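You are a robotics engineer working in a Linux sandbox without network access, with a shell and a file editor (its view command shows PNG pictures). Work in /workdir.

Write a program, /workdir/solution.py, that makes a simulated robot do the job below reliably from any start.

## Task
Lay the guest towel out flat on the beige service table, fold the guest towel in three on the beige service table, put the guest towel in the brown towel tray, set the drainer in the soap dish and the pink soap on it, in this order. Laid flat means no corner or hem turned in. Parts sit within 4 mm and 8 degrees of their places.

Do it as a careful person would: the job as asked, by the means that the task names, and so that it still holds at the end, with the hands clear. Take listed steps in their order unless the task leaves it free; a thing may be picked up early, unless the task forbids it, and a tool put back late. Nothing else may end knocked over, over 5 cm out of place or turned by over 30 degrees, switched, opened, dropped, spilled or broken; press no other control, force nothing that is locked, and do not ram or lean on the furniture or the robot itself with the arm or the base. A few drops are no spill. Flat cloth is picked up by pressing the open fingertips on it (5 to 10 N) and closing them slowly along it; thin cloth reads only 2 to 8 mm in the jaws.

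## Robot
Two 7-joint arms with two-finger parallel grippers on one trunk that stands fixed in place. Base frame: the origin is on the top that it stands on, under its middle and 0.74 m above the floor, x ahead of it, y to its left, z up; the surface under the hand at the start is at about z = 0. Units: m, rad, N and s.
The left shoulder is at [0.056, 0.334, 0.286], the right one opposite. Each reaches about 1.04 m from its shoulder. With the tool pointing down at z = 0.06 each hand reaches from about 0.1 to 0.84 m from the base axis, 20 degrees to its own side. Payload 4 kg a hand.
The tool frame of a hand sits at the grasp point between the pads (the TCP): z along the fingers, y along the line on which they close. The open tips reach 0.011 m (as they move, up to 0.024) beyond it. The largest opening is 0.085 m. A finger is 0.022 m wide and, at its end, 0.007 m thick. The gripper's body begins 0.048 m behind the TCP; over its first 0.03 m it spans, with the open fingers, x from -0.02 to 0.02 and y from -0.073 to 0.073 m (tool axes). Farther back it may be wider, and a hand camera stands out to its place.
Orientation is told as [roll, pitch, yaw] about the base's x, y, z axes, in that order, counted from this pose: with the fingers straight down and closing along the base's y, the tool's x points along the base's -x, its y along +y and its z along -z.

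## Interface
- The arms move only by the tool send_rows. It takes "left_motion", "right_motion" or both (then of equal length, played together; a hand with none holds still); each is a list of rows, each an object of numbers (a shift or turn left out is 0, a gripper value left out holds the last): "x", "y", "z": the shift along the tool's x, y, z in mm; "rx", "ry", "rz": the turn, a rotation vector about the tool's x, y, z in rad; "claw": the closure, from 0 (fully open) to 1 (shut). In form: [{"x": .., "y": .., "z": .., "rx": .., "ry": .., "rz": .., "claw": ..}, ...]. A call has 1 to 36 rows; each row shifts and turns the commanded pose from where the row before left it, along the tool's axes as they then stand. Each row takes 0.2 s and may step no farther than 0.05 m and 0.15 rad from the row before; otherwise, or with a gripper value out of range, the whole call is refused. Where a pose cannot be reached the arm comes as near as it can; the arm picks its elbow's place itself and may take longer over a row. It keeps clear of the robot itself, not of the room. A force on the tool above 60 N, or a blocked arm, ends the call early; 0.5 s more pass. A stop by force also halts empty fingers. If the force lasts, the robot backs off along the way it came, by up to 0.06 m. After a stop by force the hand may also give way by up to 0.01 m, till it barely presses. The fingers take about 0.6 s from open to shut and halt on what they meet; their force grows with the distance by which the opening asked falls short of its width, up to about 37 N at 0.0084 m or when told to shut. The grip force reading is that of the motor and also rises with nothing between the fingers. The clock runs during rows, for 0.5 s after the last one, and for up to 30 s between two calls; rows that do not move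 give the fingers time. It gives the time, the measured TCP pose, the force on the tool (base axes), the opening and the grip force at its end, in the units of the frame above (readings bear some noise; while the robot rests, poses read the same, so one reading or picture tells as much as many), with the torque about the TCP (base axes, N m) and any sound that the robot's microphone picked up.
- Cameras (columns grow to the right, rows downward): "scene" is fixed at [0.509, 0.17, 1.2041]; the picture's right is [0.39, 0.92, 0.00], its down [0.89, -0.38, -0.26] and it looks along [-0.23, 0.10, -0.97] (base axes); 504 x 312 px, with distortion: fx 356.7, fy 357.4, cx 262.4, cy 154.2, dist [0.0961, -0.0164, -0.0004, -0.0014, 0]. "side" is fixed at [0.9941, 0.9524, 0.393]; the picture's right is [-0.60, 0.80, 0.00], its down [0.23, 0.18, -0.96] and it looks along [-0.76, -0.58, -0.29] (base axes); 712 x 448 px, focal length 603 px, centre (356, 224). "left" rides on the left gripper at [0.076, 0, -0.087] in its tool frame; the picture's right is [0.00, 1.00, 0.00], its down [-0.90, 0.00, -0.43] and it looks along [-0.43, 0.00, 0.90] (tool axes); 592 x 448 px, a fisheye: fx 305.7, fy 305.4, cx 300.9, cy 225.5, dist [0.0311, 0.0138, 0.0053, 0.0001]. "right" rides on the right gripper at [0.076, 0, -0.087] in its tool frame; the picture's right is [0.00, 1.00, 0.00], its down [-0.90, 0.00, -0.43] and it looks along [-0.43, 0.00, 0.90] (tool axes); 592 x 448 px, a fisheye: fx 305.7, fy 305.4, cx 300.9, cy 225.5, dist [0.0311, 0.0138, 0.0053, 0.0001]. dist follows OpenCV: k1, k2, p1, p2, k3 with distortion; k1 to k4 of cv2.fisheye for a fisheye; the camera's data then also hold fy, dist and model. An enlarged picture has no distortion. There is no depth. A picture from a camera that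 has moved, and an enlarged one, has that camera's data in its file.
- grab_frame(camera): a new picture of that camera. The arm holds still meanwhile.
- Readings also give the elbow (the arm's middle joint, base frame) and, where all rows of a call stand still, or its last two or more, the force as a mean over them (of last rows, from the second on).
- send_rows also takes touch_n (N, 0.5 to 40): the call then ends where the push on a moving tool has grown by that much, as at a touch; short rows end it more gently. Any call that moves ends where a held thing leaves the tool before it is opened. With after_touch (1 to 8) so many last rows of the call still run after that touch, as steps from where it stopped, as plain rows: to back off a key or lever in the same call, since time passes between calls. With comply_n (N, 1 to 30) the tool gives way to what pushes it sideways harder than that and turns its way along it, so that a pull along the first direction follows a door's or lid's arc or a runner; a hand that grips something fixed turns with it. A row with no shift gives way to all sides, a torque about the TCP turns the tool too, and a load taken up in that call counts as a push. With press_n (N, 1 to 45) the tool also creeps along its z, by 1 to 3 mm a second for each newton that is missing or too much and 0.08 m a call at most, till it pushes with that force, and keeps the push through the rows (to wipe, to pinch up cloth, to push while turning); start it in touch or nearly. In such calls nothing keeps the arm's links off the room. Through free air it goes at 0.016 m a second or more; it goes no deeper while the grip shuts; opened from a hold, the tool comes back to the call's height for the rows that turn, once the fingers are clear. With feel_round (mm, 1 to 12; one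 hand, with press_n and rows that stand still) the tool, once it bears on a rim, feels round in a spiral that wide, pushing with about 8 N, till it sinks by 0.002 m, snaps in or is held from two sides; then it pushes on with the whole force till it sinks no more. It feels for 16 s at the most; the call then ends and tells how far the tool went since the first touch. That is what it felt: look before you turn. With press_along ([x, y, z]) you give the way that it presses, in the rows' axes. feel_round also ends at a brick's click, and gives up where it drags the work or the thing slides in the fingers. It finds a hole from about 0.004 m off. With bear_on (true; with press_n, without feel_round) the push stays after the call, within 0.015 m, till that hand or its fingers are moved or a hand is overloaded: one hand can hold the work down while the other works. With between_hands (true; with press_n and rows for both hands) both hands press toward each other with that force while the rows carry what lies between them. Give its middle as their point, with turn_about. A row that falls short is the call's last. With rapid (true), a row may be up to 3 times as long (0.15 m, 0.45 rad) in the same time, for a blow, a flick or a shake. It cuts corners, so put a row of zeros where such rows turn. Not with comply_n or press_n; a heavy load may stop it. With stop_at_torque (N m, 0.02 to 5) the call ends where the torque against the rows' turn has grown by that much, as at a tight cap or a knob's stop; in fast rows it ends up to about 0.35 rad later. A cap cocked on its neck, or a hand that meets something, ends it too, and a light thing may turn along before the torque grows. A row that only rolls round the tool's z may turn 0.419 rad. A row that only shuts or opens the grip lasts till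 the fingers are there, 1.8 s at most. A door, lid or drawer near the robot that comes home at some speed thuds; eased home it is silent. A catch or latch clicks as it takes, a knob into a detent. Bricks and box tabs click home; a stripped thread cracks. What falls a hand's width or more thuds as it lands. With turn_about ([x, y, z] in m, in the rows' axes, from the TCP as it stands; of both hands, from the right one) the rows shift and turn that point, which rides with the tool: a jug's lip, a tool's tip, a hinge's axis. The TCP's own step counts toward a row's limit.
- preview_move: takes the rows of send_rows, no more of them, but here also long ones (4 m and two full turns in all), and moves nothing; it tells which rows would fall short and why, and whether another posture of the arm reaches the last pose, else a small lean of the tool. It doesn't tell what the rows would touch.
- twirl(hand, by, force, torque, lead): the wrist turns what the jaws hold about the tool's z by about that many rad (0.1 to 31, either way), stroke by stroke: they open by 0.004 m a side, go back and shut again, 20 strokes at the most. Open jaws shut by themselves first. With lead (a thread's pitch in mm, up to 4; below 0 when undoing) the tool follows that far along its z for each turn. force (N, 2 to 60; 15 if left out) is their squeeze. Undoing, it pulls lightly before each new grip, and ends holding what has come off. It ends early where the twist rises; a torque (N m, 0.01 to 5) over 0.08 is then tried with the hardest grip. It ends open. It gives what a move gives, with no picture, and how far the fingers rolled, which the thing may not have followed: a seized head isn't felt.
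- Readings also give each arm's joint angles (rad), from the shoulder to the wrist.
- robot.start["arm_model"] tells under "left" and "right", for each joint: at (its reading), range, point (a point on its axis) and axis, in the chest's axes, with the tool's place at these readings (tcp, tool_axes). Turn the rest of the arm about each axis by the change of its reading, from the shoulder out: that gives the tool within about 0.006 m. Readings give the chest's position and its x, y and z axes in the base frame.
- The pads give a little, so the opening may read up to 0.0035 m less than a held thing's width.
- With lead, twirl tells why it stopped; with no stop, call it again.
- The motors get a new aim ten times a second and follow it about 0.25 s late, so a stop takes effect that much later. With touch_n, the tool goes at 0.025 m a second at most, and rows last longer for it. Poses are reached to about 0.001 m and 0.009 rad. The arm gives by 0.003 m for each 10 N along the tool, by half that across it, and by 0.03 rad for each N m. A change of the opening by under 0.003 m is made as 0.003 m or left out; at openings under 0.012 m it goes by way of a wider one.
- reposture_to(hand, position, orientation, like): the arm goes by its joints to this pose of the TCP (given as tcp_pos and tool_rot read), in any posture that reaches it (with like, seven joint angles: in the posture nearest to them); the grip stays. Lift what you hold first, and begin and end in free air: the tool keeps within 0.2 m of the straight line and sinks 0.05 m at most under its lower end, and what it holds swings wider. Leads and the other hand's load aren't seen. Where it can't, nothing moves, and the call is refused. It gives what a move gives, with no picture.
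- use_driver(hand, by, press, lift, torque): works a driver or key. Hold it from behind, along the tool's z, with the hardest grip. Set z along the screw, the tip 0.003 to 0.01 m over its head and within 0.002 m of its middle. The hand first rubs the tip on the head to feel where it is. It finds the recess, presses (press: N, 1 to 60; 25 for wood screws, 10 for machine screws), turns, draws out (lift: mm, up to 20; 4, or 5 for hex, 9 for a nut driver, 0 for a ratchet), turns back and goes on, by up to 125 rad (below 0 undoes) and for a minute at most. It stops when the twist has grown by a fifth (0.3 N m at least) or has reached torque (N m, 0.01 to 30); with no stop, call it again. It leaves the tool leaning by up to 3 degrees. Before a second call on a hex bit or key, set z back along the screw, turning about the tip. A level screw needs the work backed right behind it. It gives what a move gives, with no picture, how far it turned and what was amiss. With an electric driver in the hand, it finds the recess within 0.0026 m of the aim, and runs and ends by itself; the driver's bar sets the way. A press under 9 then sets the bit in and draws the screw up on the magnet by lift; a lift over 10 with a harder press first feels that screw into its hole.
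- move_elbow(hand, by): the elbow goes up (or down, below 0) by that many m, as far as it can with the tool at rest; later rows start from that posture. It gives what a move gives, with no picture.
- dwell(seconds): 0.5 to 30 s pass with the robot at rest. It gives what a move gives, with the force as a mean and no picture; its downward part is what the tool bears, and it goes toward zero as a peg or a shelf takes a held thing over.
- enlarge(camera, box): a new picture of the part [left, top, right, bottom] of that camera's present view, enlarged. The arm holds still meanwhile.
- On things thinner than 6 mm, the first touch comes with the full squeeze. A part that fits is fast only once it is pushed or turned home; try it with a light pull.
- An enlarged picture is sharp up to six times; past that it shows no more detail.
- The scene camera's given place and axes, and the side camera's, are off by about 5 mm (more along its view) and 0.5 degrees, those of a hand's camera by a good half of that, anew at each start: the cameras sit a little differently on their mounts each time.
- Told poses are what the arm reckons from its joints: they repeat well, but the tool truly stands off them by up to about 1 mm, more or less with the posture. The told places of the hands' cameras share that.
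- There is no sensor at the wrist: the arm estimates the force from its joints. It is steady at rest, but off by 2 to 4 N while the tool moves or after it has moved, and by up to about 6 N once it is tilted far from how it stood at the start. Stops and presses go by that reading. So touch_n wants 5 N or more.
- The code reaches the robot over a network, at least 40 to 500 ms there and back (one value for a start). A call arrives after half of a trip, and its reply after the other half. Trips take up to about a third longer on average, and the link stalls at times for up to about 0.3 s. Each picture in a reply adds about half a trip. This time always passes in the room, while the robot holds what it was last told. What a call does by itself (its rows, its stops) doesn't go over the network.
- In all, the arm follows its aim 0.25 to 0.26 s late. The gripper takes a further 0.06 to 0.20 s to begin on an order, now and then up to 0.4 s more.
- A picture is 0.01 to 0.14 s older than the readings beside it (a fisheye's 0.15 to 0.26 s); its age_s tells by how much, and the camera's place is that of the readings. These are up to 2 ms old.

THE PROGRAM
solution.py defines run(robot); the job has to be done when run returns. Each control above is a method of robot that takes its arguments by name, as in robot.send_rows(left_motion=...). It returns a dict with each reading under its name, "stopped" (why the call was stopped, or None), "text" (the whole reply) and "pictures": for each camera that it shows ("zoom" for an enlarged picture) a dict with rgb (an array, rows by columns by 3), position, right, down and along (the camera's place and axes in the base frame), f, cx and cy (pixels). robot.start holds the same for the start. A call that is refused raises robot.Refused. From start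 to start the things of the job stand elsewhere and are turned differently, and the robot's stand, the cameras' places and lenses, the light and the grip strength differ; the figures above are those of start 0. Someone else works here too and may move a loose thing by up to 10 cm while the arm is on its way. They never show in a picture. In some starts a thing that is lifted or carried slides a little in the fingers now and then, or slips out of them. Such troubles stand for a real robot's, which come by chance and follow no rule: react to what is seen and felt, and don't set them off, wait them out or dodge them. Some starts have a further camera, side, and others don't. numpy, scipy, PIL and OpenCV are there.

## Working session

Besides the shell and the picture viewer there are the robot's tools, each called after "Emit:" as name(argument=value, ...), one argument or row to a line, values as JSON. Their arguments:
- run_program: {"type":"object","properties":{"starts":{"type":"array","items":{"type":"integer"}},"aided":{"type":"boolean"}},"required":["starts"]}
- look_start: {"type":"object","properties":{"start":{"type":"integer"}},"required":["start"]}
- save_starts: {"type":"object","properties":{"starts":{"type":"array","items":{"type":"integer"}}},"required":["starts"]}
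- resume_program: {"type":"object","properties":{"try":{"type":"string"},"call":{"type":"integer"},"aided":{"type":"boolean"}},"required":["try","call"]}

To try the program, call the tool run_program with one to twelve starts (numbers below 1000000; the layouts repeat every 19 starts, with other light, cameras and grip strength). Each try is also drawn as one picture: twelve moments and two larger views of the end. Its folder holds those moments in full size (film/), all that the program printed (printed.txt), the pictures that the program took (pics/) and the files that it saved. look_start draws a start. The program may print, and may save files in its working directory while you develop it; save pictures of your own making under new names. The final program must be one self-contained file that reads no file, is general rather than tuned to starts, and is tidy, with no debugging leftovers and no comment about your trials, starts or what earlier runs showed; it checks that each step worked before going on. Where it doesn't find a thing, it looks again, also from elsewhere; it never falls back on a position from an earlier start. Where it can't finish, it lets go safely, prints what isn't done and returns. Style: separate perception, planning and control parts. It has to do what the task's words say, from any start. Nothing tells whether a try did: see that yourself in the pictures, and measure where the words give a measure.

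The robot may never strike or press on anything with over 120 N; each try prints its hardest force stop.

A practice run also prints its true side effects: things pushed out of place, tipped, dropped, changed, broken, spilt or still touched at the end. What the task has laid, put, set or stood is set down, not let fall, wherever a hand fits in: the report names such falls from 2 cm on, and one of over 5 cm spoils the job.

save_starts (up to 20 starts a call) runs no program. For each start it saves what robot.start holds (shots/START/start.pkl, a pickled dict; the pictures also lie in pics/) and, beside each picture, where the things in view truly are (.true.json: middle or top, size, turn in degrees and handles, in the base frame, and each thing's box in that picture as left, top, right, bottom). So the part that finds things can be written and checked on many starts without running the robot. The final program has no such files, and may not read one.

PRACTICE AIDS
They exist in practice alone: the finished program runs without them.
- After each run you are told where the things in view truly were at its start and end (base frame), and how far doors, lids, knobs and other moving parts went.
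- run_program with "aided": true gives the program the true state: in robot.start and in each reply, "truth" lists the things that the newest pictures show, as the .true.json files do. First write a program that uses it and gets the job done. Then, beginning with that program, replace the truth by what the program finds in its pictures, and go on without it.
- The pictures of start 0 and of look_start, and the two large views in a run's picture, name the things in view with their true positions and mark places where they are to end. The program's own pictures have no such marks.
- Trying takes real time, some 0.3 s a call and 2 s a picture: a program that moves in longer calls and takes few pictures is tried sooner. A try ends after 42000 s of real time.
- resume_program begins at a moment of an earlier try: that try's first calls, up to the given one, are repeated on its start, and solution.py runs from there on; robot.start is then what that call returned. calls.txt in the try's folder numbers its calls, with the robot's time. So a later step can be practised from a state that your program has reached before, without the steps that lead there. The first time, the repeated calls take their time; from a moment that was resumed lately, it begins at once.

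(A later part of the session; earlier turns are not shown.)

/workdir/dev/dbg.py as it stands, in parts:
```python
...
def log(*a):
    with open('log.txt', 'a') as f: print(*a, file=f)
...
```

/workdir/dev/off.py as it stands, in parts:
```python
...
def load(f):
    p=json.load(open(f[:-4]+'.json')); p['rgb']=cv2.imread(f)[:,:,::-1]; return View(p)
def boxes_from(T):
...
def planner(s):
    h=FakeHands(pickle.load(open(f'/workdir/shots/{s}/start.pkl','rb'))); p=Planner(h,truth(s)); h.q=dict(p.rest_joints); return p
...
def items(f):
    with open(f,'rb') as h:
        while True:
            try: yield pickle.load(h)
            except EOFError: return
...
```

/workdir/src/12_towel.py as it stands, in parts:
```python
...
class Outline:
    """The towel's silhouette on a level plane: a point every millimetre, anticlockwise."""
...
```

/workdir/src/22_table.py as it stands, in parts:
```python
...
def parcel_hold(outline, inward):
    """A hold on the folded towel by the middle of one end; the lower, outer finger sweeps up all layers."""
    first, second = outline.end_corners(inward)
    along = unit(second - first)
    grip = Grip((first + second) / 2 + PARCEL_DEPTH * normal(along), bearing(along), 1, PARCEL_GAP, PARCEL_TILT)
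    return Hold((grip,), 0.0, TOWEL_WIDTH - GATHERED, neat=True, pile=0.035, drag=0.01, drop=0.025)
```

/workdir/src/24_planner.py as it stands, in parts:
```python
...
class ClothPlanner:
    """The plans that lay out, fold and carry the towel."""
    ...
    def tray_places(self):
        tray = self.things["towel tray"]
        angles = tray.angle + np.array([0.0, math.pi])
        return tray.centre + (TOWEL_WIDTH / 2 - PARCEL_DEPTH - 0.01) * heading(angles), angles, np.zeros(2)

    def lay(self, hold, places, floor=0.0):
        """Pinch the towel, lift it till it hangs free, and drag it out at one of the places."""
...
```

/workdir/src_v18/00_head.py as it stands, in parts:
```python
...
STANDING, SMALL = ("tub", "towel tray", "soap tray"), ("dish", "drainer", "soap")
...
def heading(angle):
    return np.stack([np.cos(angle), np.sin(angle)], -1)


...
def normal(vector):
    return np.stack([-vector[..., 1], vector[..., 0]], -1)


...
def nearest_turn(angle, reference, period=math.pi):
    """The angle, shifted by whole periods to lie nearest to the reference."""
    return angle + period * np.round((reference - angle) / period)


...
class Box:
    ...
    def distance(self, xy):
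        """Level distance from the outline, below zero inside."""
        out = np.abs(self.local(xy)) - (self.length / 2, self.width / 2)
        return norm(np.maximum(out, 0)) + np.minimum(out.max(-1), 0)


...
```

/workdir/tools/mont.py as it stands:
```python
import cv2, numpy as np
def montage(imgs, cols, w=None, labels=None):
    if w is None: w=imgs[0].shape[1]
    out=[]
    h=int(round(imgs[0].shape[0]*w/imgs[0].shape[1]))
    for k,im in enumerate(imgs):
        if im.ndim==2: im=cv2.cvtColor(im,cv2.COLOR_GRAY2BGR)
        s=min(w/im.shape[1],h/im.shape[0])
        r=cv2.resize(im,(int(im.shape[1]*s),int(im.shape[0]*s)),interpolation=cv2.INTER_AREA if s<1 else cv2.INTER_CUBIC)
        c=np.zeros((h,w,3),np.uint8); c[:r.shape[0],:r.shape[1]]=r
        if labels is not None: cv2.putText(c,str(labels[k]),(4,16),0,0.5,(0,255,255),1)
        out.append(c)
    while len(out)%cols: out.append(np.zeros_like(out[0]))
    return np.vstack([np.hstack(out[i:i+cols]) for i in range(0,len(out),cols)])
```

```bash
cd /workdir; cat dev/off.py; echo ------; cat dev/t10.py; echo ------; cat dev/t22.py; echo -----; python3 dev/t22.py "[22]"; sed -n 1,190p src/20_kinematics.py
```

```text
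import glob,json,sys,time,pickle
src=''.join(open(f).read() for f in sorted(glob.glob('/workdir/src/*.py'))); exec(compile(src,'sol','exec'))
np.set_printoptions(precision=3,suppress=True,linewidth=170)
def load(f):
    p=json.load(open(f[:-4]+'.json')); p['rgb']=cv2.imread(f)[:,:,::-1]; return View(p)
def boxes_from(T):
    out={}
    for t in T:
        n=t['name']
        if n=='laundry tub': out['tub']=Box(np.array(t['centre'][:2]),math.radians(t['yaw']-90),0.26,0.135,0.065)
        if n=='towel tray': out['towel tray']=Box(np.array(t['top'][:2]),math.radians(t['yaw']-90),0.35,0.23,0.022)
        if n=='soap tray': out['soap tray']=Box(np.array(t['centre'][:2]),math.radians(t['yaw']),0.26,0.14,0.012)
        for a,b in (('soap dish','dish'),('soap drainer','drainer'),('guest soap','soap')):
            if n==a: out[b]=Box(np.array(t['centre'][:2]),math.radians(t['yaw']),*SIZES[b][:2],t.get('foot_top_z',[0,0.004+SIZES[b][2]])[1])
    return out
def truth(s):
    B=boxes_from([t for f in glob.glob(f'/workdir/shots/{s}/pics/*.true.json') for t in json.load(open(f))['things']])
    if 'dish' not in B:
        d,q=B['drainer'],B['soap']; B['dish']=Box(d.centre+0.094*unit(d.centre-q.centre),d.angle,0.11,0.07,0.02)
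    return B
class FakeHands:
    def __init__(s,start):
        s.robot=type('R',(),{'start':start}); s.aim={h:rest_pose(h) for h in HANDS}; s.q={}
    def joints(s,h): return s.q[h]
def planner(s):
    h=FakeHands(pickle.load(open(f'/workdir/shots/{s}/start.pkl','rb'))); p=Planner(h,truth(s)); h.q=dict(p.rest_joints); return p
def outline_of(corners):
    P=ring(corners,0.001)
    if cross(P,np.roll(P,-1,0)).sum()<0: P=P[::-1]
    return Outline(P,0.005,type('V',(),{'shows':staticmethod(lambda p: np.ones(len(p),bool))}))
def items(f):
    with open(f,'rb') as h:
        while True:
            try: yield pickle.load(h)
            except EOFError: return
def looks(run,starts=None):
    """(start, call, truth, held, view) for each towel look"""
    for d in sorted(glob.glob(f'/workdir/runs/{run:03d}_*')):
        s=int(d.split('start')[-1])
        if starts and s not in starts: continue
        calls=[l.split() for l in open(d+'/calls.txt') if l[0].isdigit()]
        grabs=[int(c[0]) for c in calls if c[3]=='grab_frame']
        F=[f for f in sorted(glob.glob(d+'/pics/*.png')) if not f.split('/')[-1].startswith('000') and 'zoom' not in f]
        for it in items(d+'/data.pkl'):
            if it[0]=='see': yield s,it[1],it[3],it[4],F[grabs.index(it[1])]
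def finds(run,starts=None):
    """(start, call, name, shape, reach, true boxes, file) for each find_box"""
    for d in sorted(glob.glob(f'/workdir/runs/{run:03d}_*')):
        s=int(d.split('start')[-1])
        if starts and s not in starts: continue
        calls=[l.split() for l in open(d+'/calls.txt') if l[0].isdigit()]
        grabs=[int(c[0]) for c in calls if c[3]=='grab_frame']
        F=[f for f in sorted(glob.glob(d+'/pics/*.png')) if not f.split('/')[-1].startswith('000') and 'zoom' not in f]
        for it in items(d+'/data.pkl'):
            if it[0]=='find':
                n=it[2]; yield s,it[1],n,Box(it[3][0],it[3][1],*SIZES[n][:2],it[3][2]),it[4],boxes_from(it[5].values()),F[grabs.index(it[1])]
------
exec(open('/workdir/dev/off.py').read())
def tilt(pl,way): return None if pl is None else round(max(abs(p[-1][LEAN]@way) for p in pl['carry'].values()).item(),2)
for s in (list(map(int,sys.argv[1:])) or range(19)):
    P=planner(s); p=ClothPlanner(P); t=time.time(); c,a,k=p.flat_places()
    shape=Box(np.zeros(2),0,0.45,0.27).corners(); room=p.table().least_room(shape,c,a); i=(0.5*k+crowding(room,0.03)).argmin()
    line=f'{s:2d} flat {c[i].round(2)} {a[i]:.2f} k {k[i]:.2f} room {room[i]:.3f} {time.time()-t:.1f}s |'
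    box=Box(c[i],a[i],0.45,0.27); o=outline_of(box.corners()); away=nearest_turn(box.angle,bearing(-box.centre))
    T=[tilt(p.fold(edge_grips(*o.end_corners(x)),0.278,1),heading(x)) for x in (away,away+math.pi)]; line+=f' tilts {T}'
    inw=away if T[0] is not None else away+math.pi
    half=Box(c[i]+0.06*heading(inw),inw,0.306,0.28); o=outline_of(half.corners())
    line+=f' 2nd {tilt(p.fold(edge_grips(*o.end_corners(inw+math.pi)),0.308,2),heading(inw))}'
    if None in T or s in (1,):
        h=fold_edge_hold(o,inw); t=time.time(); pl=p.folding_places(h); q=p.lay(h,pl); line+=f' reloc {pl[2][:3].round(1)} {q and np.mean([v[-1,:2] for v in q["carry"].values()],0).round(2)} {time.time()-t:.1f}s'
    done=Box(half.centre-0.07*heading(inw),inw,0.155,0.28); o=outline_of(done.corners())
    line+=' stow '+str([(lambda q: q and list(q['touch'])[0][0])(p.lay(parcel_hold(o,inw+x),p.tray_places(),0.004)) for x in (math.pi/2,-math.pi/2)])
    o=outline_of(box.corners()); line+=' lay '+''.join('.' if p.lay(h,p.spreading_places(h)) is None else 'y' for h in pair_holds(o,np.zeros((0,2)))[:4])
    print(line,flush=True); continue
    B=P.things; hand='left'
    for y in (math.pi/2,-math.pi/2,0): line+=' '+('ok' if P.close_look(hand,B['dish'],easy_yaw(hand,B['dish'].centre)+y) else 'NOLOOK')
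    for n,base in (('drainer','dish'),('soap','drainer')):
        g=standing_at(B,n,B[base].centre,B[base].angle); q=P.transfer(hand,n,g)
        line+=f' {n} '+('NONE' if q is None else str(np.r_[B[n].local(q['touch'][hand][0]),q['touch'][hand][0][[2,6]],norm(q['touch'][hand][0][LEAN]),q['carry'][hand][0][Z]].round(3).tolist())); B[n]=g
    print(line,flush=True)
------
exec(open('/workdir/dev/off.py').read())
import re
for run in eval(sys.argv[1]):
  for d in sorted(glob.glob(f'/workdir/runs/{run:03d}_*')):
    L=open(d+'/log.txt').read(); its=list(items(d+'/data.pkl')); sees=[i for i in its if i[0]=='see']; fs=[i for i in its if i[0]=='find']
    calls=[l.split() for l in open(d+'/calls.txt') if l[0].isdigit()]; grabs=[int(c[0]) for c in calls if c[3]=='grab_frame']
    F=[f for f in sorted(glob.glob(d+'/pics/*.png')) if not f.split('/')[-1].startswith('000')]
    for c in [int(x) for x in re.findall(r'> _stow \[(\d+)\]',L)]:
        a=[s for s in sees if s[1]==c][0]; b=[s for s in sees if s[1]>c][0]
        T=boxes_from(([f for f in fs if f[1]>b[1]]+fs[-1:])[0][5].values())['towel tray']
        if not len(b[4]) or T.distance(a[5].mean(0))<0: continue
        seg=L[L.index('> _stow [%d]'%c):]; take=seg[seg.index('take corner'):].split('\n')[0]; A=[np.array([float(x) for x in q.split(',')]) for q in re.findall(r'array\(\[(.*?)\]\)',take)]
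        way=heading(T.angle); way=way*np.sign(way@(b[4][0]-T.centre))
        v=load(F[grabs.index(b[1])]); o=Outline.find(v,0.019); r=o.rectangle(bearing(way)); o0=Outline.find(load(F[grabs.index(a[1])]),0.005); r0=o0.rectangle(a[7])
        box,m=find_box(v,'towel tray',T,0.25)
        flapside=np.sign(heading(a[7]+A[1][3]-A[0][3])@normal(way))
        print(run,d[-2:],c,'turn %5.2f'%(A[1][3]-A[0][3]),'lean0',A[0][4:6].round(1),'way',way.round(1),re.findall(r'lifted (.*)',seg)[0],'off %.3f'%r0.local(A[0])[0],'| side %6.3f'%((r.centre-T.centre)@normal(way)),'skew %3.0f'%math.degrees(r.angle-bearing(way)),'L %.3f W %.3f dev %.3f'%(r.width,r.length,np.abs(r.distance(o.points)).max()),'flap',flapside,'| tray %.2f err %.3f'%(m,norm(box.centre-T.centre)))
-----


# ======================================================================================
# Planning: the robot's body
# ======================================================================================

SHOULDER_HEIGHT, UPPER_ARM, FOREARM, WRIST_TO_TIP = 0.286, 0.421, 0.314, 0.335
CAMERA_PLACE = np.array([0.076, 0.0, -0.087 - TCP_TO_TIP])
CAMERA_AXES = np.array([[0.0, 1.0, 0.0], [-0.903, 0.0, -0.43], [-0.43, 0.0, 0.903]])

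# Balls that cover a hand (from the TCP): x, y, share of the gap added to y, z and radius.
FINGER_BALLS = [(0, 0.004, 0.5, 0.010, 0.012), (0, 0.008, 0.5, -0.012, 0.015),
                (0, 0.030, 0.25, -0.040, 0.022), (0, 0.048, 0, -0.068, 0.025),
                (0.055, 0.025, 0, -0.170, 0.030)]
HAND_BALLS = np.array(
    [(x, side * y, side * share, z, r) for x, y, share, z, r in FINGER_BALLS for side in (1, -1)]
    + [(0.076, 0, 0, -0.100, 0.026), (-0.045, 0, 0, -0.100, 0.028), (0, 0, 0, -0.085, 0.040),
       (0, 0, 0, -0.130, 0.045), (0, 0, 0, -0.180, 0.048), (0, 0, 0, -0.240, 0.055),
       (0, 0, 0, -0.310, 0.060)])
FINGER_COUNT, HAND_COUNT = 4, len(HAND_BALLS)
FOREARM_SHARES, UPPER_ARM_SHARES = np.array([0.25, 0.5, 0.75]), np.linspace(0, 0.8, 5)
BALL_RADII = np.r_[HAND_BALLS[:, 4], [0.055] * 3, [0.067] * 5]

# Balls that cover the arms' columns and the leaning pole between them: x, y, z and radius.
FIXED_BALLS = np.array(
    [(*base, z, r) for base in BASES.values()
     for z, r in ((0.03, 0.052), (0.09, 0.052), (0.15, 0.052), (0.22, 0.06), (0.286, 0.067))]
    + [(0, 0, 0.03, 0.05), (0.025, 0, 0.09, 0.04), (-0.05, 0, 0.1, 0.045)]
    + [(-0.27 * rise, 0, 0.1 + rise, 0.03) for rise in np.arange(0.04, 0.9, 0.05)])


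def other(hand):
    return HANDS[1 - HANDS.index(hand)]


def easy_yaw(hand, xy):
    """The yaw that centres the wrist in its range: the camera faces away from the shoulder."""
    return bearing(np.asarray(xy) - BASES[hand]) + math.pi


def least_lean(hand, xy, z, towards=None, tilt=np.zeros(2)):
    """The lean nearest to a tilt that lets the arm reach a place with its joints off their ends.

    The fingers lean along the line `towards`, or else along the line from the shoulder.
    """
    offset = np.asarray(xy, float) - BASES[hand]
    towards = unit(offset) if towards is None else towards + 0 * offset
    steps = np.arange(1, 24) // 2 * 0.1 * (-1.0) ** np.arange(23)
    leans = tilt[..., None, :] + steps[:, None] * towards[..., None, :]
    level, down = np.sin(norm(leans))[..., None] * unit(leans), np.cos(norm(leans))
    wrist = offset[..., None, :] - WRIST_TO_TIP * level
    out, up = norm(wrist), np.asarray(z)[..., None] + WRIST_TO_TIP * down - SHOULDER_HEIGHT
    span = np.hypot(out, up)
    bend = (span ** 2 - UPPER_ARM ** 2 + FOREARM ** 2) / (2 * span * FOREARM)
    forearm = np.arctan2(up, out) - np.arccos(np.clip(bend, -1, 1))
    straightness = np.cos(forearm) * (unit(wrist) * level).sum(-1) - np.sin(forearm) * down
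    fine = (span > 0.275) & (span < 0.70) & (out > 0.13) & (straightness > math.cos(1.8))
    return tilt + steps[fine.argmax(-1)][..., None] * towards


def air_pose(hand, xy, z, yaw, gap):
    return pose(xy, z, yaw, gap, least_lean(hand, xy, z))


def ball_gaps(centres, radii, other_centres, other_radii):
    """Surface distances between two sets of balls, for a batch of placements."""
    squares = ((centres ** 2).sum(-1)[..., None] + (other_centres ** 2).sum(-1)[..., None, :]
               - 2 * centres @ np.swapaxes(other_centres, -1, -2))
    return np.sqrt(np.maximum(squares, 0)) - radii[:, None] - other_radii


class Arm:
    """One arm's kinematics, for a batch of postures at a time."""

    def __init__(self, start, hand):
        model, chest = start["arm_model"][hand], np.array(start["chest position"])
        self.zero, self.limits = np.array(model["at"]), np.array(model["range"])
        self.points, self.axes = np.array(model["point"]) + chest, unit(np.array(model["axis"]))
        self.tool = np.array(model["tool_axes"]).T
        self.tip = np.array(model["tcp"]) + chest + TCP_TO_TIP * self.tool[:, 2]
        self.spins = np.cross(self.axes[:, None], -np.eye(3))

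    def forward(self, joints):
        """The fingertips' place, the tool's axes, and a point on and the axis of each joint."""
        angles = (joints - self.zero)[..., None, None]
        turns = np.eye(3) + np.sin(angles) * self.spins + (1 - np.cos(angles)) * (self.spins @ self.spins)
        frame, point = turns[:, 0], np.broadcast_to(self.points[0], (len(joints), 3))
        points, axes = [point], [frame @ self.axes[0]]
        for i in range(1, 7):
            point = point + frame @ (self.points[i] - self.points[i - 1])
            frame = frame @ turns[:, i]
            points.append(point)
            axes.append(frame @ self.axes[i])
        tip = point + frame @ (self.tip - self.points[6])
        return tip, frame @ self.tool, np.stack(points, 1), np.stack(axes, 1)

    def follow(self, joints, poses, rounds=2):
        """Step to the poses by the least joint motion, as the robot does; also the miss."""
        goal = tool_axes(poses)
        for _ in range(rounds):
            tip, frame, points, axes = self.forward(joints)
            twist = np.cross(frame, goal, axis=1).sum(-1) / 2
            error = np.hstack([poses[:, :3] - tip, 0.3 * twist])
            columns = np.concatenate([np.cross(axes, tip[:, None] - points), 0.3 * axes], -1)
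            gram = np.swapaxes(columns, 1, 2) @ columns + 2e-5 * np.eye(6)
            joints = joints + np.clip((columns @ np.linalg.solve(gram, error[..., None]))[..., 0], -0.7, 0.7)
        return joints, norm(error)

    def balls(self, joints, gaps):
        tip, frame, points, _ = self.forward(joints)
        local = np.tile(HAND_BALLS[:, [0, 1, 3]] - (0, 0, TCP_TO_TIP), (len(joints), 1, 1))
        local[..., 1] += HAND_BALLS[:, 2] * np.reshape(gaps, (-1, 1))
        shoulder, elbow, wrist = points[:, 1:2], points[:, 3:4], points[:, 5:6]
        return np.hstack([tip[:, None] + local @ np.swapaxes(frame, 1, 2),
                          wrist + FOREARM_SHARES[:, None] * (elbow - wrist),
                          elbow + UPPER_ARM_SHARES[:, None] * (shoulder - elbow)])


def stage(**paths):
    """Waypoints for one or both hands, as arrays of candidates by waypoints by pose."""
    return {hand: np.stack(np.broadcast_arrays(*[np.atleast_2d(p) for p in path]), 1)
            for hand, path in paths.items()}


def rows_between(start, end, step=0.045, turn=0.14):
    change = end - start
    return np.maximum(norm(change[..., :3]) / step, 1.05 * norm(change[..., 3:6]) / turn)


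class Rehearsal:
    """Plays candidate paths on the arm models and rates them for reach, room and time."""

    def __init__(self, arms, joints, poses, solids, count):
        self.arms, self.solids = arms, solids
        self.joints = {h: np.tile(joints[h], (count, 1)) for h in HANDS}
        self.poses = {h: np.tile(poses[h], (count, 1)) for h in HANDS}
        self.balls = {h: arms[h].balls(self.joints[h], self.poses[h][:, GAP]) for h in HANDS}
        self.alive = np.arange(count)
        self.strain, self.rows = np.zeros(count), np.zeros(count)
        self.least_room = np.minimum(self._room(HANDS).min(1) - 0.003, 0)

    def _room(self, hands):
        """The least room to the things on the table, and to the table and the robot."""
        things = [np.full(len(self.alive), 1.0)]
        robot = [ball_gaps(self.balls["left"], BALL_RADII, self.balls["right"], BALL_RADII).min((1, 2))]
        for hand in hands:
            balls, radii = self.balls[hand][:, :HAND_COUNT + 3], BALL_RADII[:HAND_COUNT + 3]
            robot.append(ball_gaps(balls, radii, FIXED_BALLS[:, :3], FIXED_BALLS[:, 3]).min((1, 2)))
            robot.append((balls[..., 2] - radii)[:, FINGER_COUNT:].min(1) + 0.01)
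            if (balls[..., 2] - radii).min() < 0.1:
                for box in self.solids:
                    away = np.hypot(np.maximum(box.distance(balls), 0), np.maximum(balls[..., 2] - box.top, 0))
                    things.append((away - radii).min(1))
        return np.array([np.min(things, 0), np.min(robot, 0)])

    def _step(self, poses):
        fine, strain = np.ones(len(self.alive), bool), np.zeros(len(self.alive))
        for hand, target in poses.items():
            arm = self.arms[hand]
            joints, miss = arm.follow(self.joints[hand], target)
            slack = np.minimum(joints - arm.limits[:, 0], arm.limits[:, 1] - joints).min(1)
            slack = np.minimum(slack, joints[:, 3] - 0.25)
            fine &= (miss < 0.025) & (slack > 0.03)
            strain += np.maximum(1 - slack / 0.2, 0) ** 2 + 0.15 * joints[:, 2] ** 2
            self.joints[hand], self.poses[hand] = joints, target
            self.balls[hand] = arm.balls(joints, target[:, GAP])
        things, robot = self._room(poses)
        strain += np.maximum(1 - things / 0.015, 0) ** 2 + 2 * np.maximum(1 - robot / 0.04, 0) ** 2
        self.strain = np.maximum(self.strain, strain)
        return fine & (things > self.least_room[0]) & (robot > self.least_room[1])

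    def play(self, paths):
        """Play one stage; the candidates that fail in it drop out."""
        for k in range(max(path.shape[1] for path in paths.values())):
            if not len(self.alive):
                return
            starts = dict(self.poses)
            ends = {h: path[self.alive % len(path), min(k, path.shape[1] - 1)] for h, path in paths.items()}
            rows = np.max([rows_between(starts[h], ends[h]) for h in ends], 0)
            steps, fine = max(1, math.ceil(rows.max() / 1.3)), np.ones(len(self.alive), bool)
            for i in range(1, steps + 1):
                fine &= self._step({h: starts[h] + (ends[h] - starts[h]) * i / steps for h in ends})
            self.rows += rows
            for name in ("alive", "strain", "rows"):
                setattr(self, name, getattr(self, name)[fine])
            for state in (self.joints, self.poses, self.balls):
                state.update({h: state[h][fine] for h in HANDS})

    def costs(self):
        return self.strain + 0.01 * self.rowsTraceback (most recent call last):
  File "/workdir/dev/t22.py", line 9, in <module>
    a=[s for s in sees if s[1]==c][0]; b=[s for s in sees if s[1]>c][0]
      ~~~~~~~~~~~~~~~~~~~~~~~~~~~~^^^
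IndexError: list index out of range
```

```bash
cd /workdir; python3 - <<'E'
import sys,glob,cv2
sys.path.insert(0,'tools')
from mont import *
import re
ims=[]
def tops(d): return sorted(glob.glob(d+'/top_*.jpg'))
# find index of the in-tray views
for d in ['runs/018_start45','runs/020_start51','runs/022_start84','runs/018_start42']:
    L=[l for l in open(d+'/log.txt') if l.startswith('[') or 'NEAT' in l]
    n=-1
    for l in L:
        if l.startswith('['): n+=1
        elif float(l.split()[-1])<0.05 and 'flap None' not in l:
            ims+= [cv2.imread(tops(d)[n-1]), cv2.imread(tops(d)[n])]
cv2.imwrite('view/m.jpg',montage(ims,4,470),[1,90])
E
```

```text
(no output)
```

View /workdir/view/m.jpg

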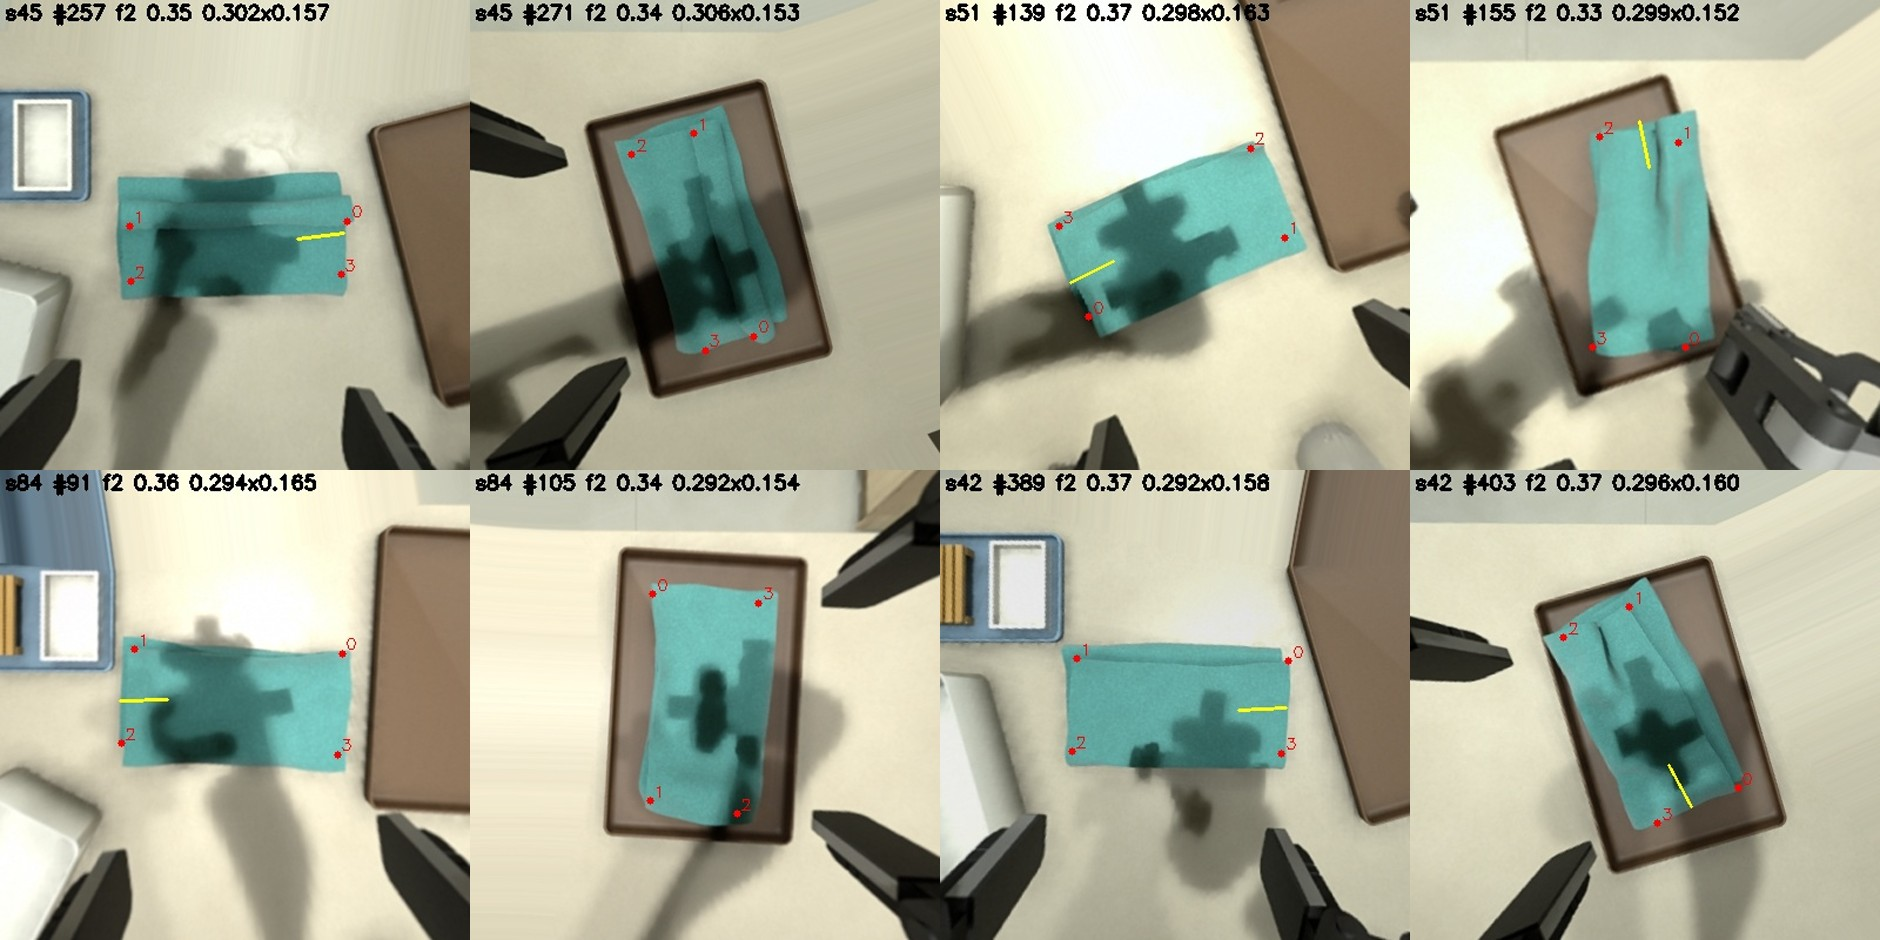

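```bash
cd /workdir; sed -i 's/a=\[s for s in sees if s\[1\]==c\]\[0\]/a=[s for s in sees if s[1]<=c][-1]/' dev/t22.py; python3 dev/t22.py "[22]"; cat > dev/t30.py <<'E'
exec(open('/workdir/dev/off.py').read())
import re
# stow plans on the parcels of past runs
for run in eval(sys.argv[1]):
  for d in sorted(glob.glob(f'/workdir/runs/{run:03d}_*')):
    s=int(d.split('start')[-1])
    L=open(d+'/log.txt').read(); its=list(items(d+'/data.pkl')); sees=[i for i in its if i[0]=='see']; fs=[i for i in its if i[0]=='find']
    for c in [int(x) for x in re.findall(r'> _stow \[(\d+)\]',L)]:
        a=[x for x in sees if x[1]<=c][-1]
        P=planner(s%19); p=ClothPlanner(P)
        for f in fs:
            if f[1]<=c: P.things.update({k:v for k,v in boxes_from(f[5].values()).items() if k in STANDING})
        o=Outline(a[5],0.005,type('V',(),{'shows':staticmethod(lambda p: np.ones(len(p),bool))}))
        inw=nearest_turn(o.box.angle+math.pi/2,a[7]); line=f'{run} {s} {c} '
        for x in (math.pi/2,-math.pi/2):
            h=parcel_hold(o,inw+x); g=h.grips[0]
            line+=' | room '+str([round(float(P.things[n].distance(g.spot-0.03*normal(heading(g.along)))),3) for n in STANDING])
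            for tilt in (0.15,0.0,-0.15):
                q=p.lay(replace(h,grips=(replace(g,tilt=tilt),)),p.tray_places(),0.004); line+=' '+('.' if q is None else list(q['touch'])[0][0])
        print(line,flush=True)
E
python3 dev/t30.py "[20,22]"
```

```text
22 60 161 turn -1.52 lean0 [-0.   0.1] way [-1.  -0.3] [(0.0101, 38.4)] off -0.001 | side  0.006 skew   3 L 0.151 W 0.277 dev 0.008 flap 1.0 | tray 0.60 err 0.006
22 61 99 turn -1.86 lean0 [-0.1  0.1] way [-1.  -0.3] [(0.0139, 27.6)] off -0.006 | side -0.007 skew  11 L 0.152 W 0.285 dev 0.011 flap 1.0 | tray 0.59 err 0.004
22 62 203 turn  1.54 lean0 [0.1 0.1] way [ 0.7 -0.7] [(0.012, 18.5)] off -0.000 | side -0.008 skew   6 L 0.146 W 0.280 dev 0.005 flap 1.0 | tray 0.64 err 0.000
22 63 208 turn -1.63 lean0 [-0.1  0.1] way [-0.9 -0.4] [(0.0088, 32.1)] off -0.004 | side  0.016 skew  10 L 0.153 W 0.287 dev 0.010 flap 1.0 | tray 0.66 err 0.005
22 64 115 turn -1.60 lean0 [-0.   0.1] way [-1.  -0.2] [(0.0097, 33.5)] off 0.002 | side  0.001 skew  -0 L 0.152 W 0.274 dev 0.010 flap 1.0 | tray 0.62 err 0.004
22 66 183 turn  1.53 lean0 [0.1 0.1] way [ 0.7 -0.7] [(0.012, 17.6)] off -0.010 | side  0.000 skew   6 L 0.150 W 0.287 dev 0.013 flap 1.0 | tray 0.70 err 0.004
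22 68 97 turn -1.63 lean0 [0.  0.1] way [-1.   0.2] [(0.0115, 27.6)] off 0.001 | side -0.005 skew   0 L 0.155 W 0.282 dev 0.009 flap 1.0 | tray 0.57 err 0.003
22 69 257 turn -1.51 lean0 [-0.   0.2] way [-0.9  0.4] [(0.0115, 20.1)] off 0.002 | side  0.014 skew -10 L 0.151 W 0.277 dev 0.010 flap 1.0 | tray 0.55 err 0.004
22 71 117 turn -1.01 lean0 [0.1 0.1] way [-1.  -0.2] [(0.01, 29.8)] off 0.002 | side -0.012 skew   6 L 0.148 W 0.277 dev 0.007 flap 1.0 | tray 0.56 err 0.009
22 75 125 turn -1.03 lean0 [-0.   0.2] way [-1.  -0.1] [(0.0084, 41.0)] off 0.001 | side -0.006 skew   6 L 0.154 W 0.286 dev 0.005 flap 1.0 | tray 0.53 err 0.003
22 76 97 turn  1.13 lean0 [-0.1  0.1] way [1.  0.1] [(0.0101, 32.4)] off 0.001 | side -0.005 skew  -1 L 0.152 W 0.281 dev 0.008 flap 1.0 | tray 0.61 err 0.002
22 84 93 turn  1.49 lean0 [ 0.  -0.2] way [-1.   0.1] [(0.0108, 26.0)] off 0.003 | side  0.003 skew  -1 L 0.151 W 0.284 dev 0.011 flap -1.0 | tray 0.58 err 0.001
20 50 173  | room [0.337, 0.056, 0.293] r r r | room [0.056, 0.341, 0.051] r r r
20 51 139  | room [0.398, 0.017, 0.362] . r r | room [0.13, 0.314, 0.235] r r r
20 51 155  | room [0.581, -0.045, 0.475] r r r | room [0.549, -0.026, 0.515] r r r
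20 51 237  | room [0.371, 0.04, 0.331] r r r | room [0.123, 0.332, 0.257] r r r
20 52 103  | room [0.377, 0.174, 0.335] r r r | room [0.091, 0.435, 0.045] r r r
20 53 87  | room [0.441, 0.005, 0.359] . . . | room [0.152, 0.301, 0.112] r r r
20 54 154  | room [0.418, 0.136, 0.37] r r r | room [0.143, 0.415, 0.107] r r r
20 55 192  | room [0.372, 0.102, 0.326] r r r | room [0.092, 0.359, 0.089] r r r
20 55 208  | room [0.617, -0.029, 0.577] r r r | room [0.515, -0.043, 0.402] r r r
20 56 232  | room [0.399, 0.118, 0.405] r r r | room [0.108, 0.397, 0.137] r r r
20 56 312  | room [0.418, 0.09, 0.367] r r r | room [0.126, 0.38, 0.172] r r r
20 57 365  | room [0.171, 0.372, 0.252] l l l | room [0.452, 0.13, 0.349] r r l
20 58 107  | room [0.359, 0.067, 0.336] r r r | room [0.074, 0.328, 0.298] r r r
20 59 109  | room [0.339, 0.091, 0.326] r r r | room [0.062, 0.369, 0.082] r r r
20 65 191  | room [0.351, 0.014, 0.311] . . r | room [0.112, 0.304, 0.056] r r r
20 67 149  | room [0.319, 0.046, 0.32] r r r | room [0.058, 0.336, 0.076] r r r
22 60 161  | room [0.373, 0.031, 0.362] r r r | room [0.082, 0.323, 0.145] r r r
22 61 99  | room [0.37, 0.043, 0.321] r r r | room [0.081, 0.332, 0.246] r r r
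22 62 203  | room [0.348, 0.034, 0.322] r l l | room [0.074, 0.333, 0.11] l l l
22 63 208  | room [0.412, 0.028, 0.39] r r r | room [0.156, 0.328, 0.224] r r r
22 64 115  | room [0.34, 0.084, 0.345] r r r | room [0.103, 0.367, 0.246] r r r
22 66 183  | room [0.37, 0.028, 0.347] r l l | room [0.112, 0.332, 0.102] l l l
22 68 97  | room [0.36, 0.062, 0.333] r r r | room [0.071, 0.353, 0.097] r r r
22 69 149  | room [0.355, 0.029, 0.347] r r r | room [0.079, 0.301, 0.082] r r r
22 69 257  | room [0.363, 0.024, 0.353] r r r | room [0.082, 0.297, 0.085] r r r
22 71 117  | room [0.402, 0.155, 0.367] r r r | room [0.113, 0.417, 0.08] r r r
22 75 125  | room [0.354, 0.163, 0.364] r r r | room [0.11, 0.423, 0.078] r r r
22 76 97  | room [0.451, 0.129, 0.351] r r l | room [0.159, 0.389, 0.232] l l l
22 84 93  | room [0.339, 0.021, 0.306] r r r | room [0.138, 0.316, 0.033] r r r
```

```bash
cd /workdir; grep -n "" runs/022_start69/log.txt | cut -c1-240 | sed -n '/\[147\]/,/\[155\]/p'; grep -E "^ *(14[0-9]|15[0-5]) " runs/022_start69/calls.txt | cut -c1-260; ls runs/022_start69/pics | head -80 | tr '\n' ' '
```

```text
90:[147] t=357.0 wall=3198 folds 2 area 0.0450 box 0.297x0.160 open 0.38 top 0.037 sides [0.269 0.091 0.27  0.12 ] cz [0.007 0.018 0.026 0.037]  
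91:     NEAT True folds 2 L 0.158 W 0.290 dev 0.010 flap None leeway 1.0 tray 0.316
92:   find [149] towel tray h 0.51 match 0.98 [ 0.466 -0.413] err mm [-3.429 -2.727] deg -0.2 top 0.0
93:LOCATE [149] towel tray [ 0.466 -0.413] err mm [-3.429 -2.727] deg -0.2 top 0.0
94:  > _stow [149]
95:LETGO [149] <run_path>.Setback: found no way to carry the towel to the tray {'left': 0.0851, 'right': 0.0849}
96:  STATE {'drainer': (array([ 0., 94.]), 0.0, 0.024), 'soap': (array([ 0., 80.]), 0.0, 0.026)} wall 3226 cpu 25
97:[155] t=372.0 wall=3238 folds 0 area 0.0456 box 0.302x0.160 open 0.38 top 0.037 sides [0.269 0.091 0.27  0.12 ] cz [0.007 0.018 0.026 0.037]  
140 340.9 s send_rows
141 346.5 s send_rows
142 347.4 s send_rows
143 350.4 s send_rows
144 351.8 s send_rows
145 353.1 s send_rows
146 357.0 s send_rows
147 357.1 s grab_frame
148 359.6 s send_rows
149 359.7 s grab_frame
150 360.9 s send_rows
151 361.8 s send_rows
152 363.2 s reposture_to
153 368.2 s reposture_to
154 372.0 s send_rows
155 372.1 s grab_frame
000_left.json 000_left.png 000_right.json 000_right.png 000_scene.json 000_scene.png 000_side.json 000_side.png 005_scene.json 005_scene.png 007_left.json 007_left.png 008_scene.json 008_scene.png 010_right.json 010_right.png 011_scene.json 011_scene.png 013_left.json 013_left.png 016_left.json 016_left.png 018_left.json 018_left.png 020_left.json 020_left.png 034_left.json 034_left.png 037_right.json 037_right.png 038_left.json 038_left.png 058_left.json 058_left.png 061_right.json 061_right.png 062_left.json 062_left.png 078_left.json 078_left.png 081_right.json 081_right.png 082_left.json 082_left.png 100_right.json 100_right.png 103_left.json 103_left.png 104_right.json 104_right.png 119_right.json 119_right.png 122_left.json 122_left.png 123_right.json 123_right.png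 140_right.json 140_right.png 143_right.json 143_right.png 144_left.json 144_left.png 157_left.json 157_left.png 160_left.json 160_left.png 161_right.json 161_right.png 179_left.json 179_left.png 181_left.json 181_left.png 188_right.json 188_right.png 190_right.json 190_right.png 191_left.json 191_left.png 205_right.json 205_right.png 
```

```bash
cd /workdir; cat > dev/t31.py <<'E'
exec(open('/workdir/dev/off.py').read())
d='/workdir/runs/022_start69'
its=list(items(d+'/data.pkl')); sees=[i for i in its if i[0]=='see']; fs=[i for i in its if i[0]=='find']
calls=[l.split() for l in open(d+'/calls.txt') if l[0].isdigit()]; grabs=[int(c[0]) for c in calls if c[3]=='grab_frame']
F=[f for f in sorted(glob.glob(d+'/pics/*.png')) if not f.split('/')[-1].startswith('000')]
for c in (147,149,255,257):
    f=F[grabs.index(c)]; j=json.load(open(f[:-4]+'.json')); print(c,f,{k:np.round(j[k],3).tolist() for k in ('position','along','down')})
print(open(d+'/log.txt').read().split('LOCATE')[1:4])
for f in fs[:8]: print(f[1],f[2])
E
python3 dev/t31.py | cut -c1-600; grep -E "LOCATE" runs/022_start69/log.txt; grep -E "^     take" runs/022_start69/log.txt | cut -c1-330
```

```text
147 /workdir/runs/022_start69/pics/179_left.png {'position': [0.457, -0.115, 0.369], 'along': [-0.426, 0.086, -0.901], 'down': [-0.881, 0.187, 0.434]}
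149 /workdir/runs/022_start69/pics/181_left.png {'position': [0.431, -0.286, 0.51], 'along': [-0.137, -0.049, -0.989], 'down': [-0.73, 0.68, 0.068]}
255 /workdir/runs/022_start69/pics/297_right.png {'position': [0.337, -0.047, 0.439], 'along': [0.302, -0.303, -0.904], 'down': [0.648, -0.63, 0.428]}
257 /workdir/runs/022_start69/pics/299_right.png {'position': [0.494, -0.345, 0.438], 'along': [-0.154, -0.397, -0.905], 'down': [-0.322, -0.845, 0.426]}
[' [5] tub [0.3   0.202] err mm [1.089 0.302] deg -0.2 top 0.0\n   find [6] towel tray h 1.10 match 0.62 [ 0.461 -0.403] err mm [-8.499  7.364] deg 0.4 top 0.0\n   find [8] towel tray h 0.44 match 0.98 [ 0.468 -0.412] err mm [-0.87  -1.629] deg 0.1 top 0.0\n', ' [8] towel tray [ 0.468 -0.412] err mm [-0.87  -1.629] deg 0.1 top 0.0\n   find [9] soap tray h 1.10 match 0.73 [0.568 0.208] err mm [-12.25    8.475] deg 0.6 top 0.0\n   find [11] soap tray h 0.37 match 0.68 [0.578 0.198] err mm [-2.469 -2.261] deg -0.1 top 0.0\n', ' [11] soap tray [0.578 0.198] err mm [-2.469 -2.261] deg -0.1 top 0.0\
6 towel tray
8 towel tray
9 soap tray
11 soap tray
149 towel tray
257 towel tray
271 towel tray
273 soap tray
LOCATE [5] tub [0.3   0.202] err mm [1.089 0.302] deg -0.2 top 0.0
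LOCATE [8] towel tray [ 0.468 -0.412] err mm [-0.87  -1.629] deg 0.1 top 0.0
LOCATE [11] soap tray [0.578 0.198] err mm [-2.469 -2.261] deg -0.1 top 0.0
LOCATE [13] tub [0.3   0.203] err mm [1.411 0.775] deg -0.4 top 0.0
LOCATE [149] towel tray [ 0.466 -0.413] err mm [-3.429 -2.727] deg -0.2 top 0.0
LOCATE [257] towel tray [ 0.468 -0.412] err mm [-1.275 -2.113] deg -0.1 top 0.0
LOCATE [271] towel tray [ 0.472 -0.407] err mm [2.756 3.051] deg 0.5 top 0.0
LOCATE [273] soap tray [0.577 0.202] err mm [-2.588  2.142] deg 0.3 top 0.0
     take corner dist [0.083] {'l': (array([0.251, 0.207, 0.005, 1.494, 0.023, 0.299]), array([ 0.54 , -0.131,  0.035,  1.309,  0.   ,  0.   ]))}
     take corner dist [0.119, 0.093] {'r': (array([ 0.56 , -0.204,  0.005,  3.079, -0.   ,  0.   ]), array([ 0.192, -0.311,  0.012,  2.094, -0.35 ,  0.606])), 'l': (array([ 0.384, -0.069,  0.005,  2.534,  0.   ,  0.   ]), array([ 0.077, -0.112,  0.012,  2.094,  0.   ,  0.   ]))}
     take corner dist [0.083, 0.031] {'r': (array([ 0.548, -0.273,  0.005,  4.649, -0.   ,  0.   ]), array([ 0.149, -0.135,  0.012,  2.88 , -0.483,  0.129])), 'l': (array([0.587, 0.034, 0.005, 2.117, 0.   , 0.   ]), array([ 0.545, -0.241,  0.012, -0.262,  0.193, -0.052]))}
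     take corner dist [0.028, 0.027] {'r': (array([ 0.468, -0.127,  0.005,  3.826, -0.   ,  0.   ]), array([ 0.15 , -0.119,  0.012,  4.32 , -0.077, -0.185])), 'l': (array([ 0.647,  0.013,  0.005,  3.613,  0.   , -0.   ]), array([0.238, 0.094, 0.012, 4.32 , 0.   , 0.   ]))}
     take corner dist [0.031, 0.019] {'l': (array([ 0.197, -0.067,  0.005,  2.673,  0.   ,  0.   ]), array([ 0.149, -0.135,  0.012,  2.88 ,  0.   ,  0.   ])), 'r': (array([ 0.539, -0.239,  0.005,  2.673, -0.   ,  0.   ]), array([ 0.545, -0.241,  0.012,  2.88 ,  0.   ,  0.   ]))}
     take corner dist [0.031, 0.027] {'l': (array([ 0.269,  0.063,  0.005,  4.458,  0.   , -0.   ]), array([0.238, 0.095, 0.012, 4.32 , 0.   , 0.   ])), 'r': (array([ 0.21 , -0.162,  0.005,  4.458, -0.05 , -0.194]), array([ 0.149, -0.12 ,  0.012,  4.32 , -0.077, -0.185]))}
     take corner dist [0.029, 0.033] {'r': (array([ 0.513, -0.275,  0.005,  4.337, -0.   , -0.   ]), array([ 0.338, -0.206,  0.022,  4.337,  0.392, -0.369])), 'l': (array([ 0.598, -0.059,  0.005,  4.337, -0.   , -0.   ]), array([ 0.423,  0.01 ,  0.022,  4.337,  0.465, -0.183]))}
     take corner dist [0.031, 0.027] {'l': (array([0.243, 0.089, 0.005, 1.198, 0.   , 0.   ]), array([ 0.454,  0.006,  0.027,  1.198, -0.466,  0.182])), 'r': (array([ 0.157, -0.13 ,  0.005,  1.198, -0.073, -0.186]), array([ 0.369, -0.213,  0.027,  1.198, -0.466,  0.182]))}
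     take corner dist [0.017, 0.019] {'r': (array([ 0.387, -0.22 ,  0.005,  4.344, -0.   ,  0.   ]), array([ 0.149, -0.135,  0.012,  2.88 , -0.483,  0.129])), 'l': (array([0.476, 0.01 , 0.005, 1.202, 0.   , 0.   ]), array([ 0.545, -0.241,  0.012, -0.262,  0.193, -0.052]))}
     take corner dist [0.012, 0.008] {'l': (array([0.516, 0.015, 0.005, 1.332, 0.   , 0.   ]), array([ 0.149, -0.135,  0.012,  2.88 ,  0.   ,  0.   ])), 'r': (array([ 0.557, -0.258,  0.005,  4.465, -0.   ,  0.   ]), array([ 0.545, -0.241,  0.012,  6.021,  0.   ,  0.   ]))}
     take corner dist [0.046, 0.02] {'l': (array([0.41 , 0.036, 0.005, 1.699, 0.   , 0.   ]), array([ 0.149, -0.135,  0.012,  2.88 ,  0.   ,  0.   ])), 'r': (array([ 0.455, -0.213,  0.005,  4.464, -0.   ,  0.   ]), array([ 0.545, -0.241,  0.012,  6.021,  0.   ,  0.   ]))}
     take corner dist [0.029, 0.03] {'l': (array([ 0.404,  0.061,  0.005,  3.772,  0.   , -0.   ]), array([0.238, 0.095, 0.012, 4.32 , 0.   , 0.   ])), 'r': (array([ 0.217, -0.076,  0.005,  3.772, -0.   ,  0.   ]), array([ 0.149, -0.12 ,  0.012,  4.32 , -0.077, -0.185]))}
     take corner dist [0.029, 0.034] {'r': (array([ 0.509, -0.269,  0.005,  4.346, -0.   , -0.   ]), array([ 0.333, -0.202,  0.022,  4.346,  0.395, -0.366])), 'l': (array([ 0.592, -0.053,  0.005,  4.346, -0.   , -0.   ]), array([ 0.416,  0.015,  0.022,  4.346,  0.467, -0.179]))}
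     take corner dist [0.031, 0.028] {'l': (array([0.237, 0.091, 0.005, 4.337, 0.   , 0.   ]), array([ 0.435,  0.013,  0.027,  4.337, -0.465,  0.183])), 'r': (array([ 0.151, -0.126,  0.005,  4.337, -0.073, -0.186]), array([ 0.349, -0.204,  0.027,  4.337, -0.465,  0.183]))}
     take corner dist [0.056] {'r': (array([ 0.337, -0.203,  0.005,  2.718, -0.03 ,  0.178]), array([ 0.374, -0.376,  0.029,  1.203,  0.   ,  0.   ]))}
```

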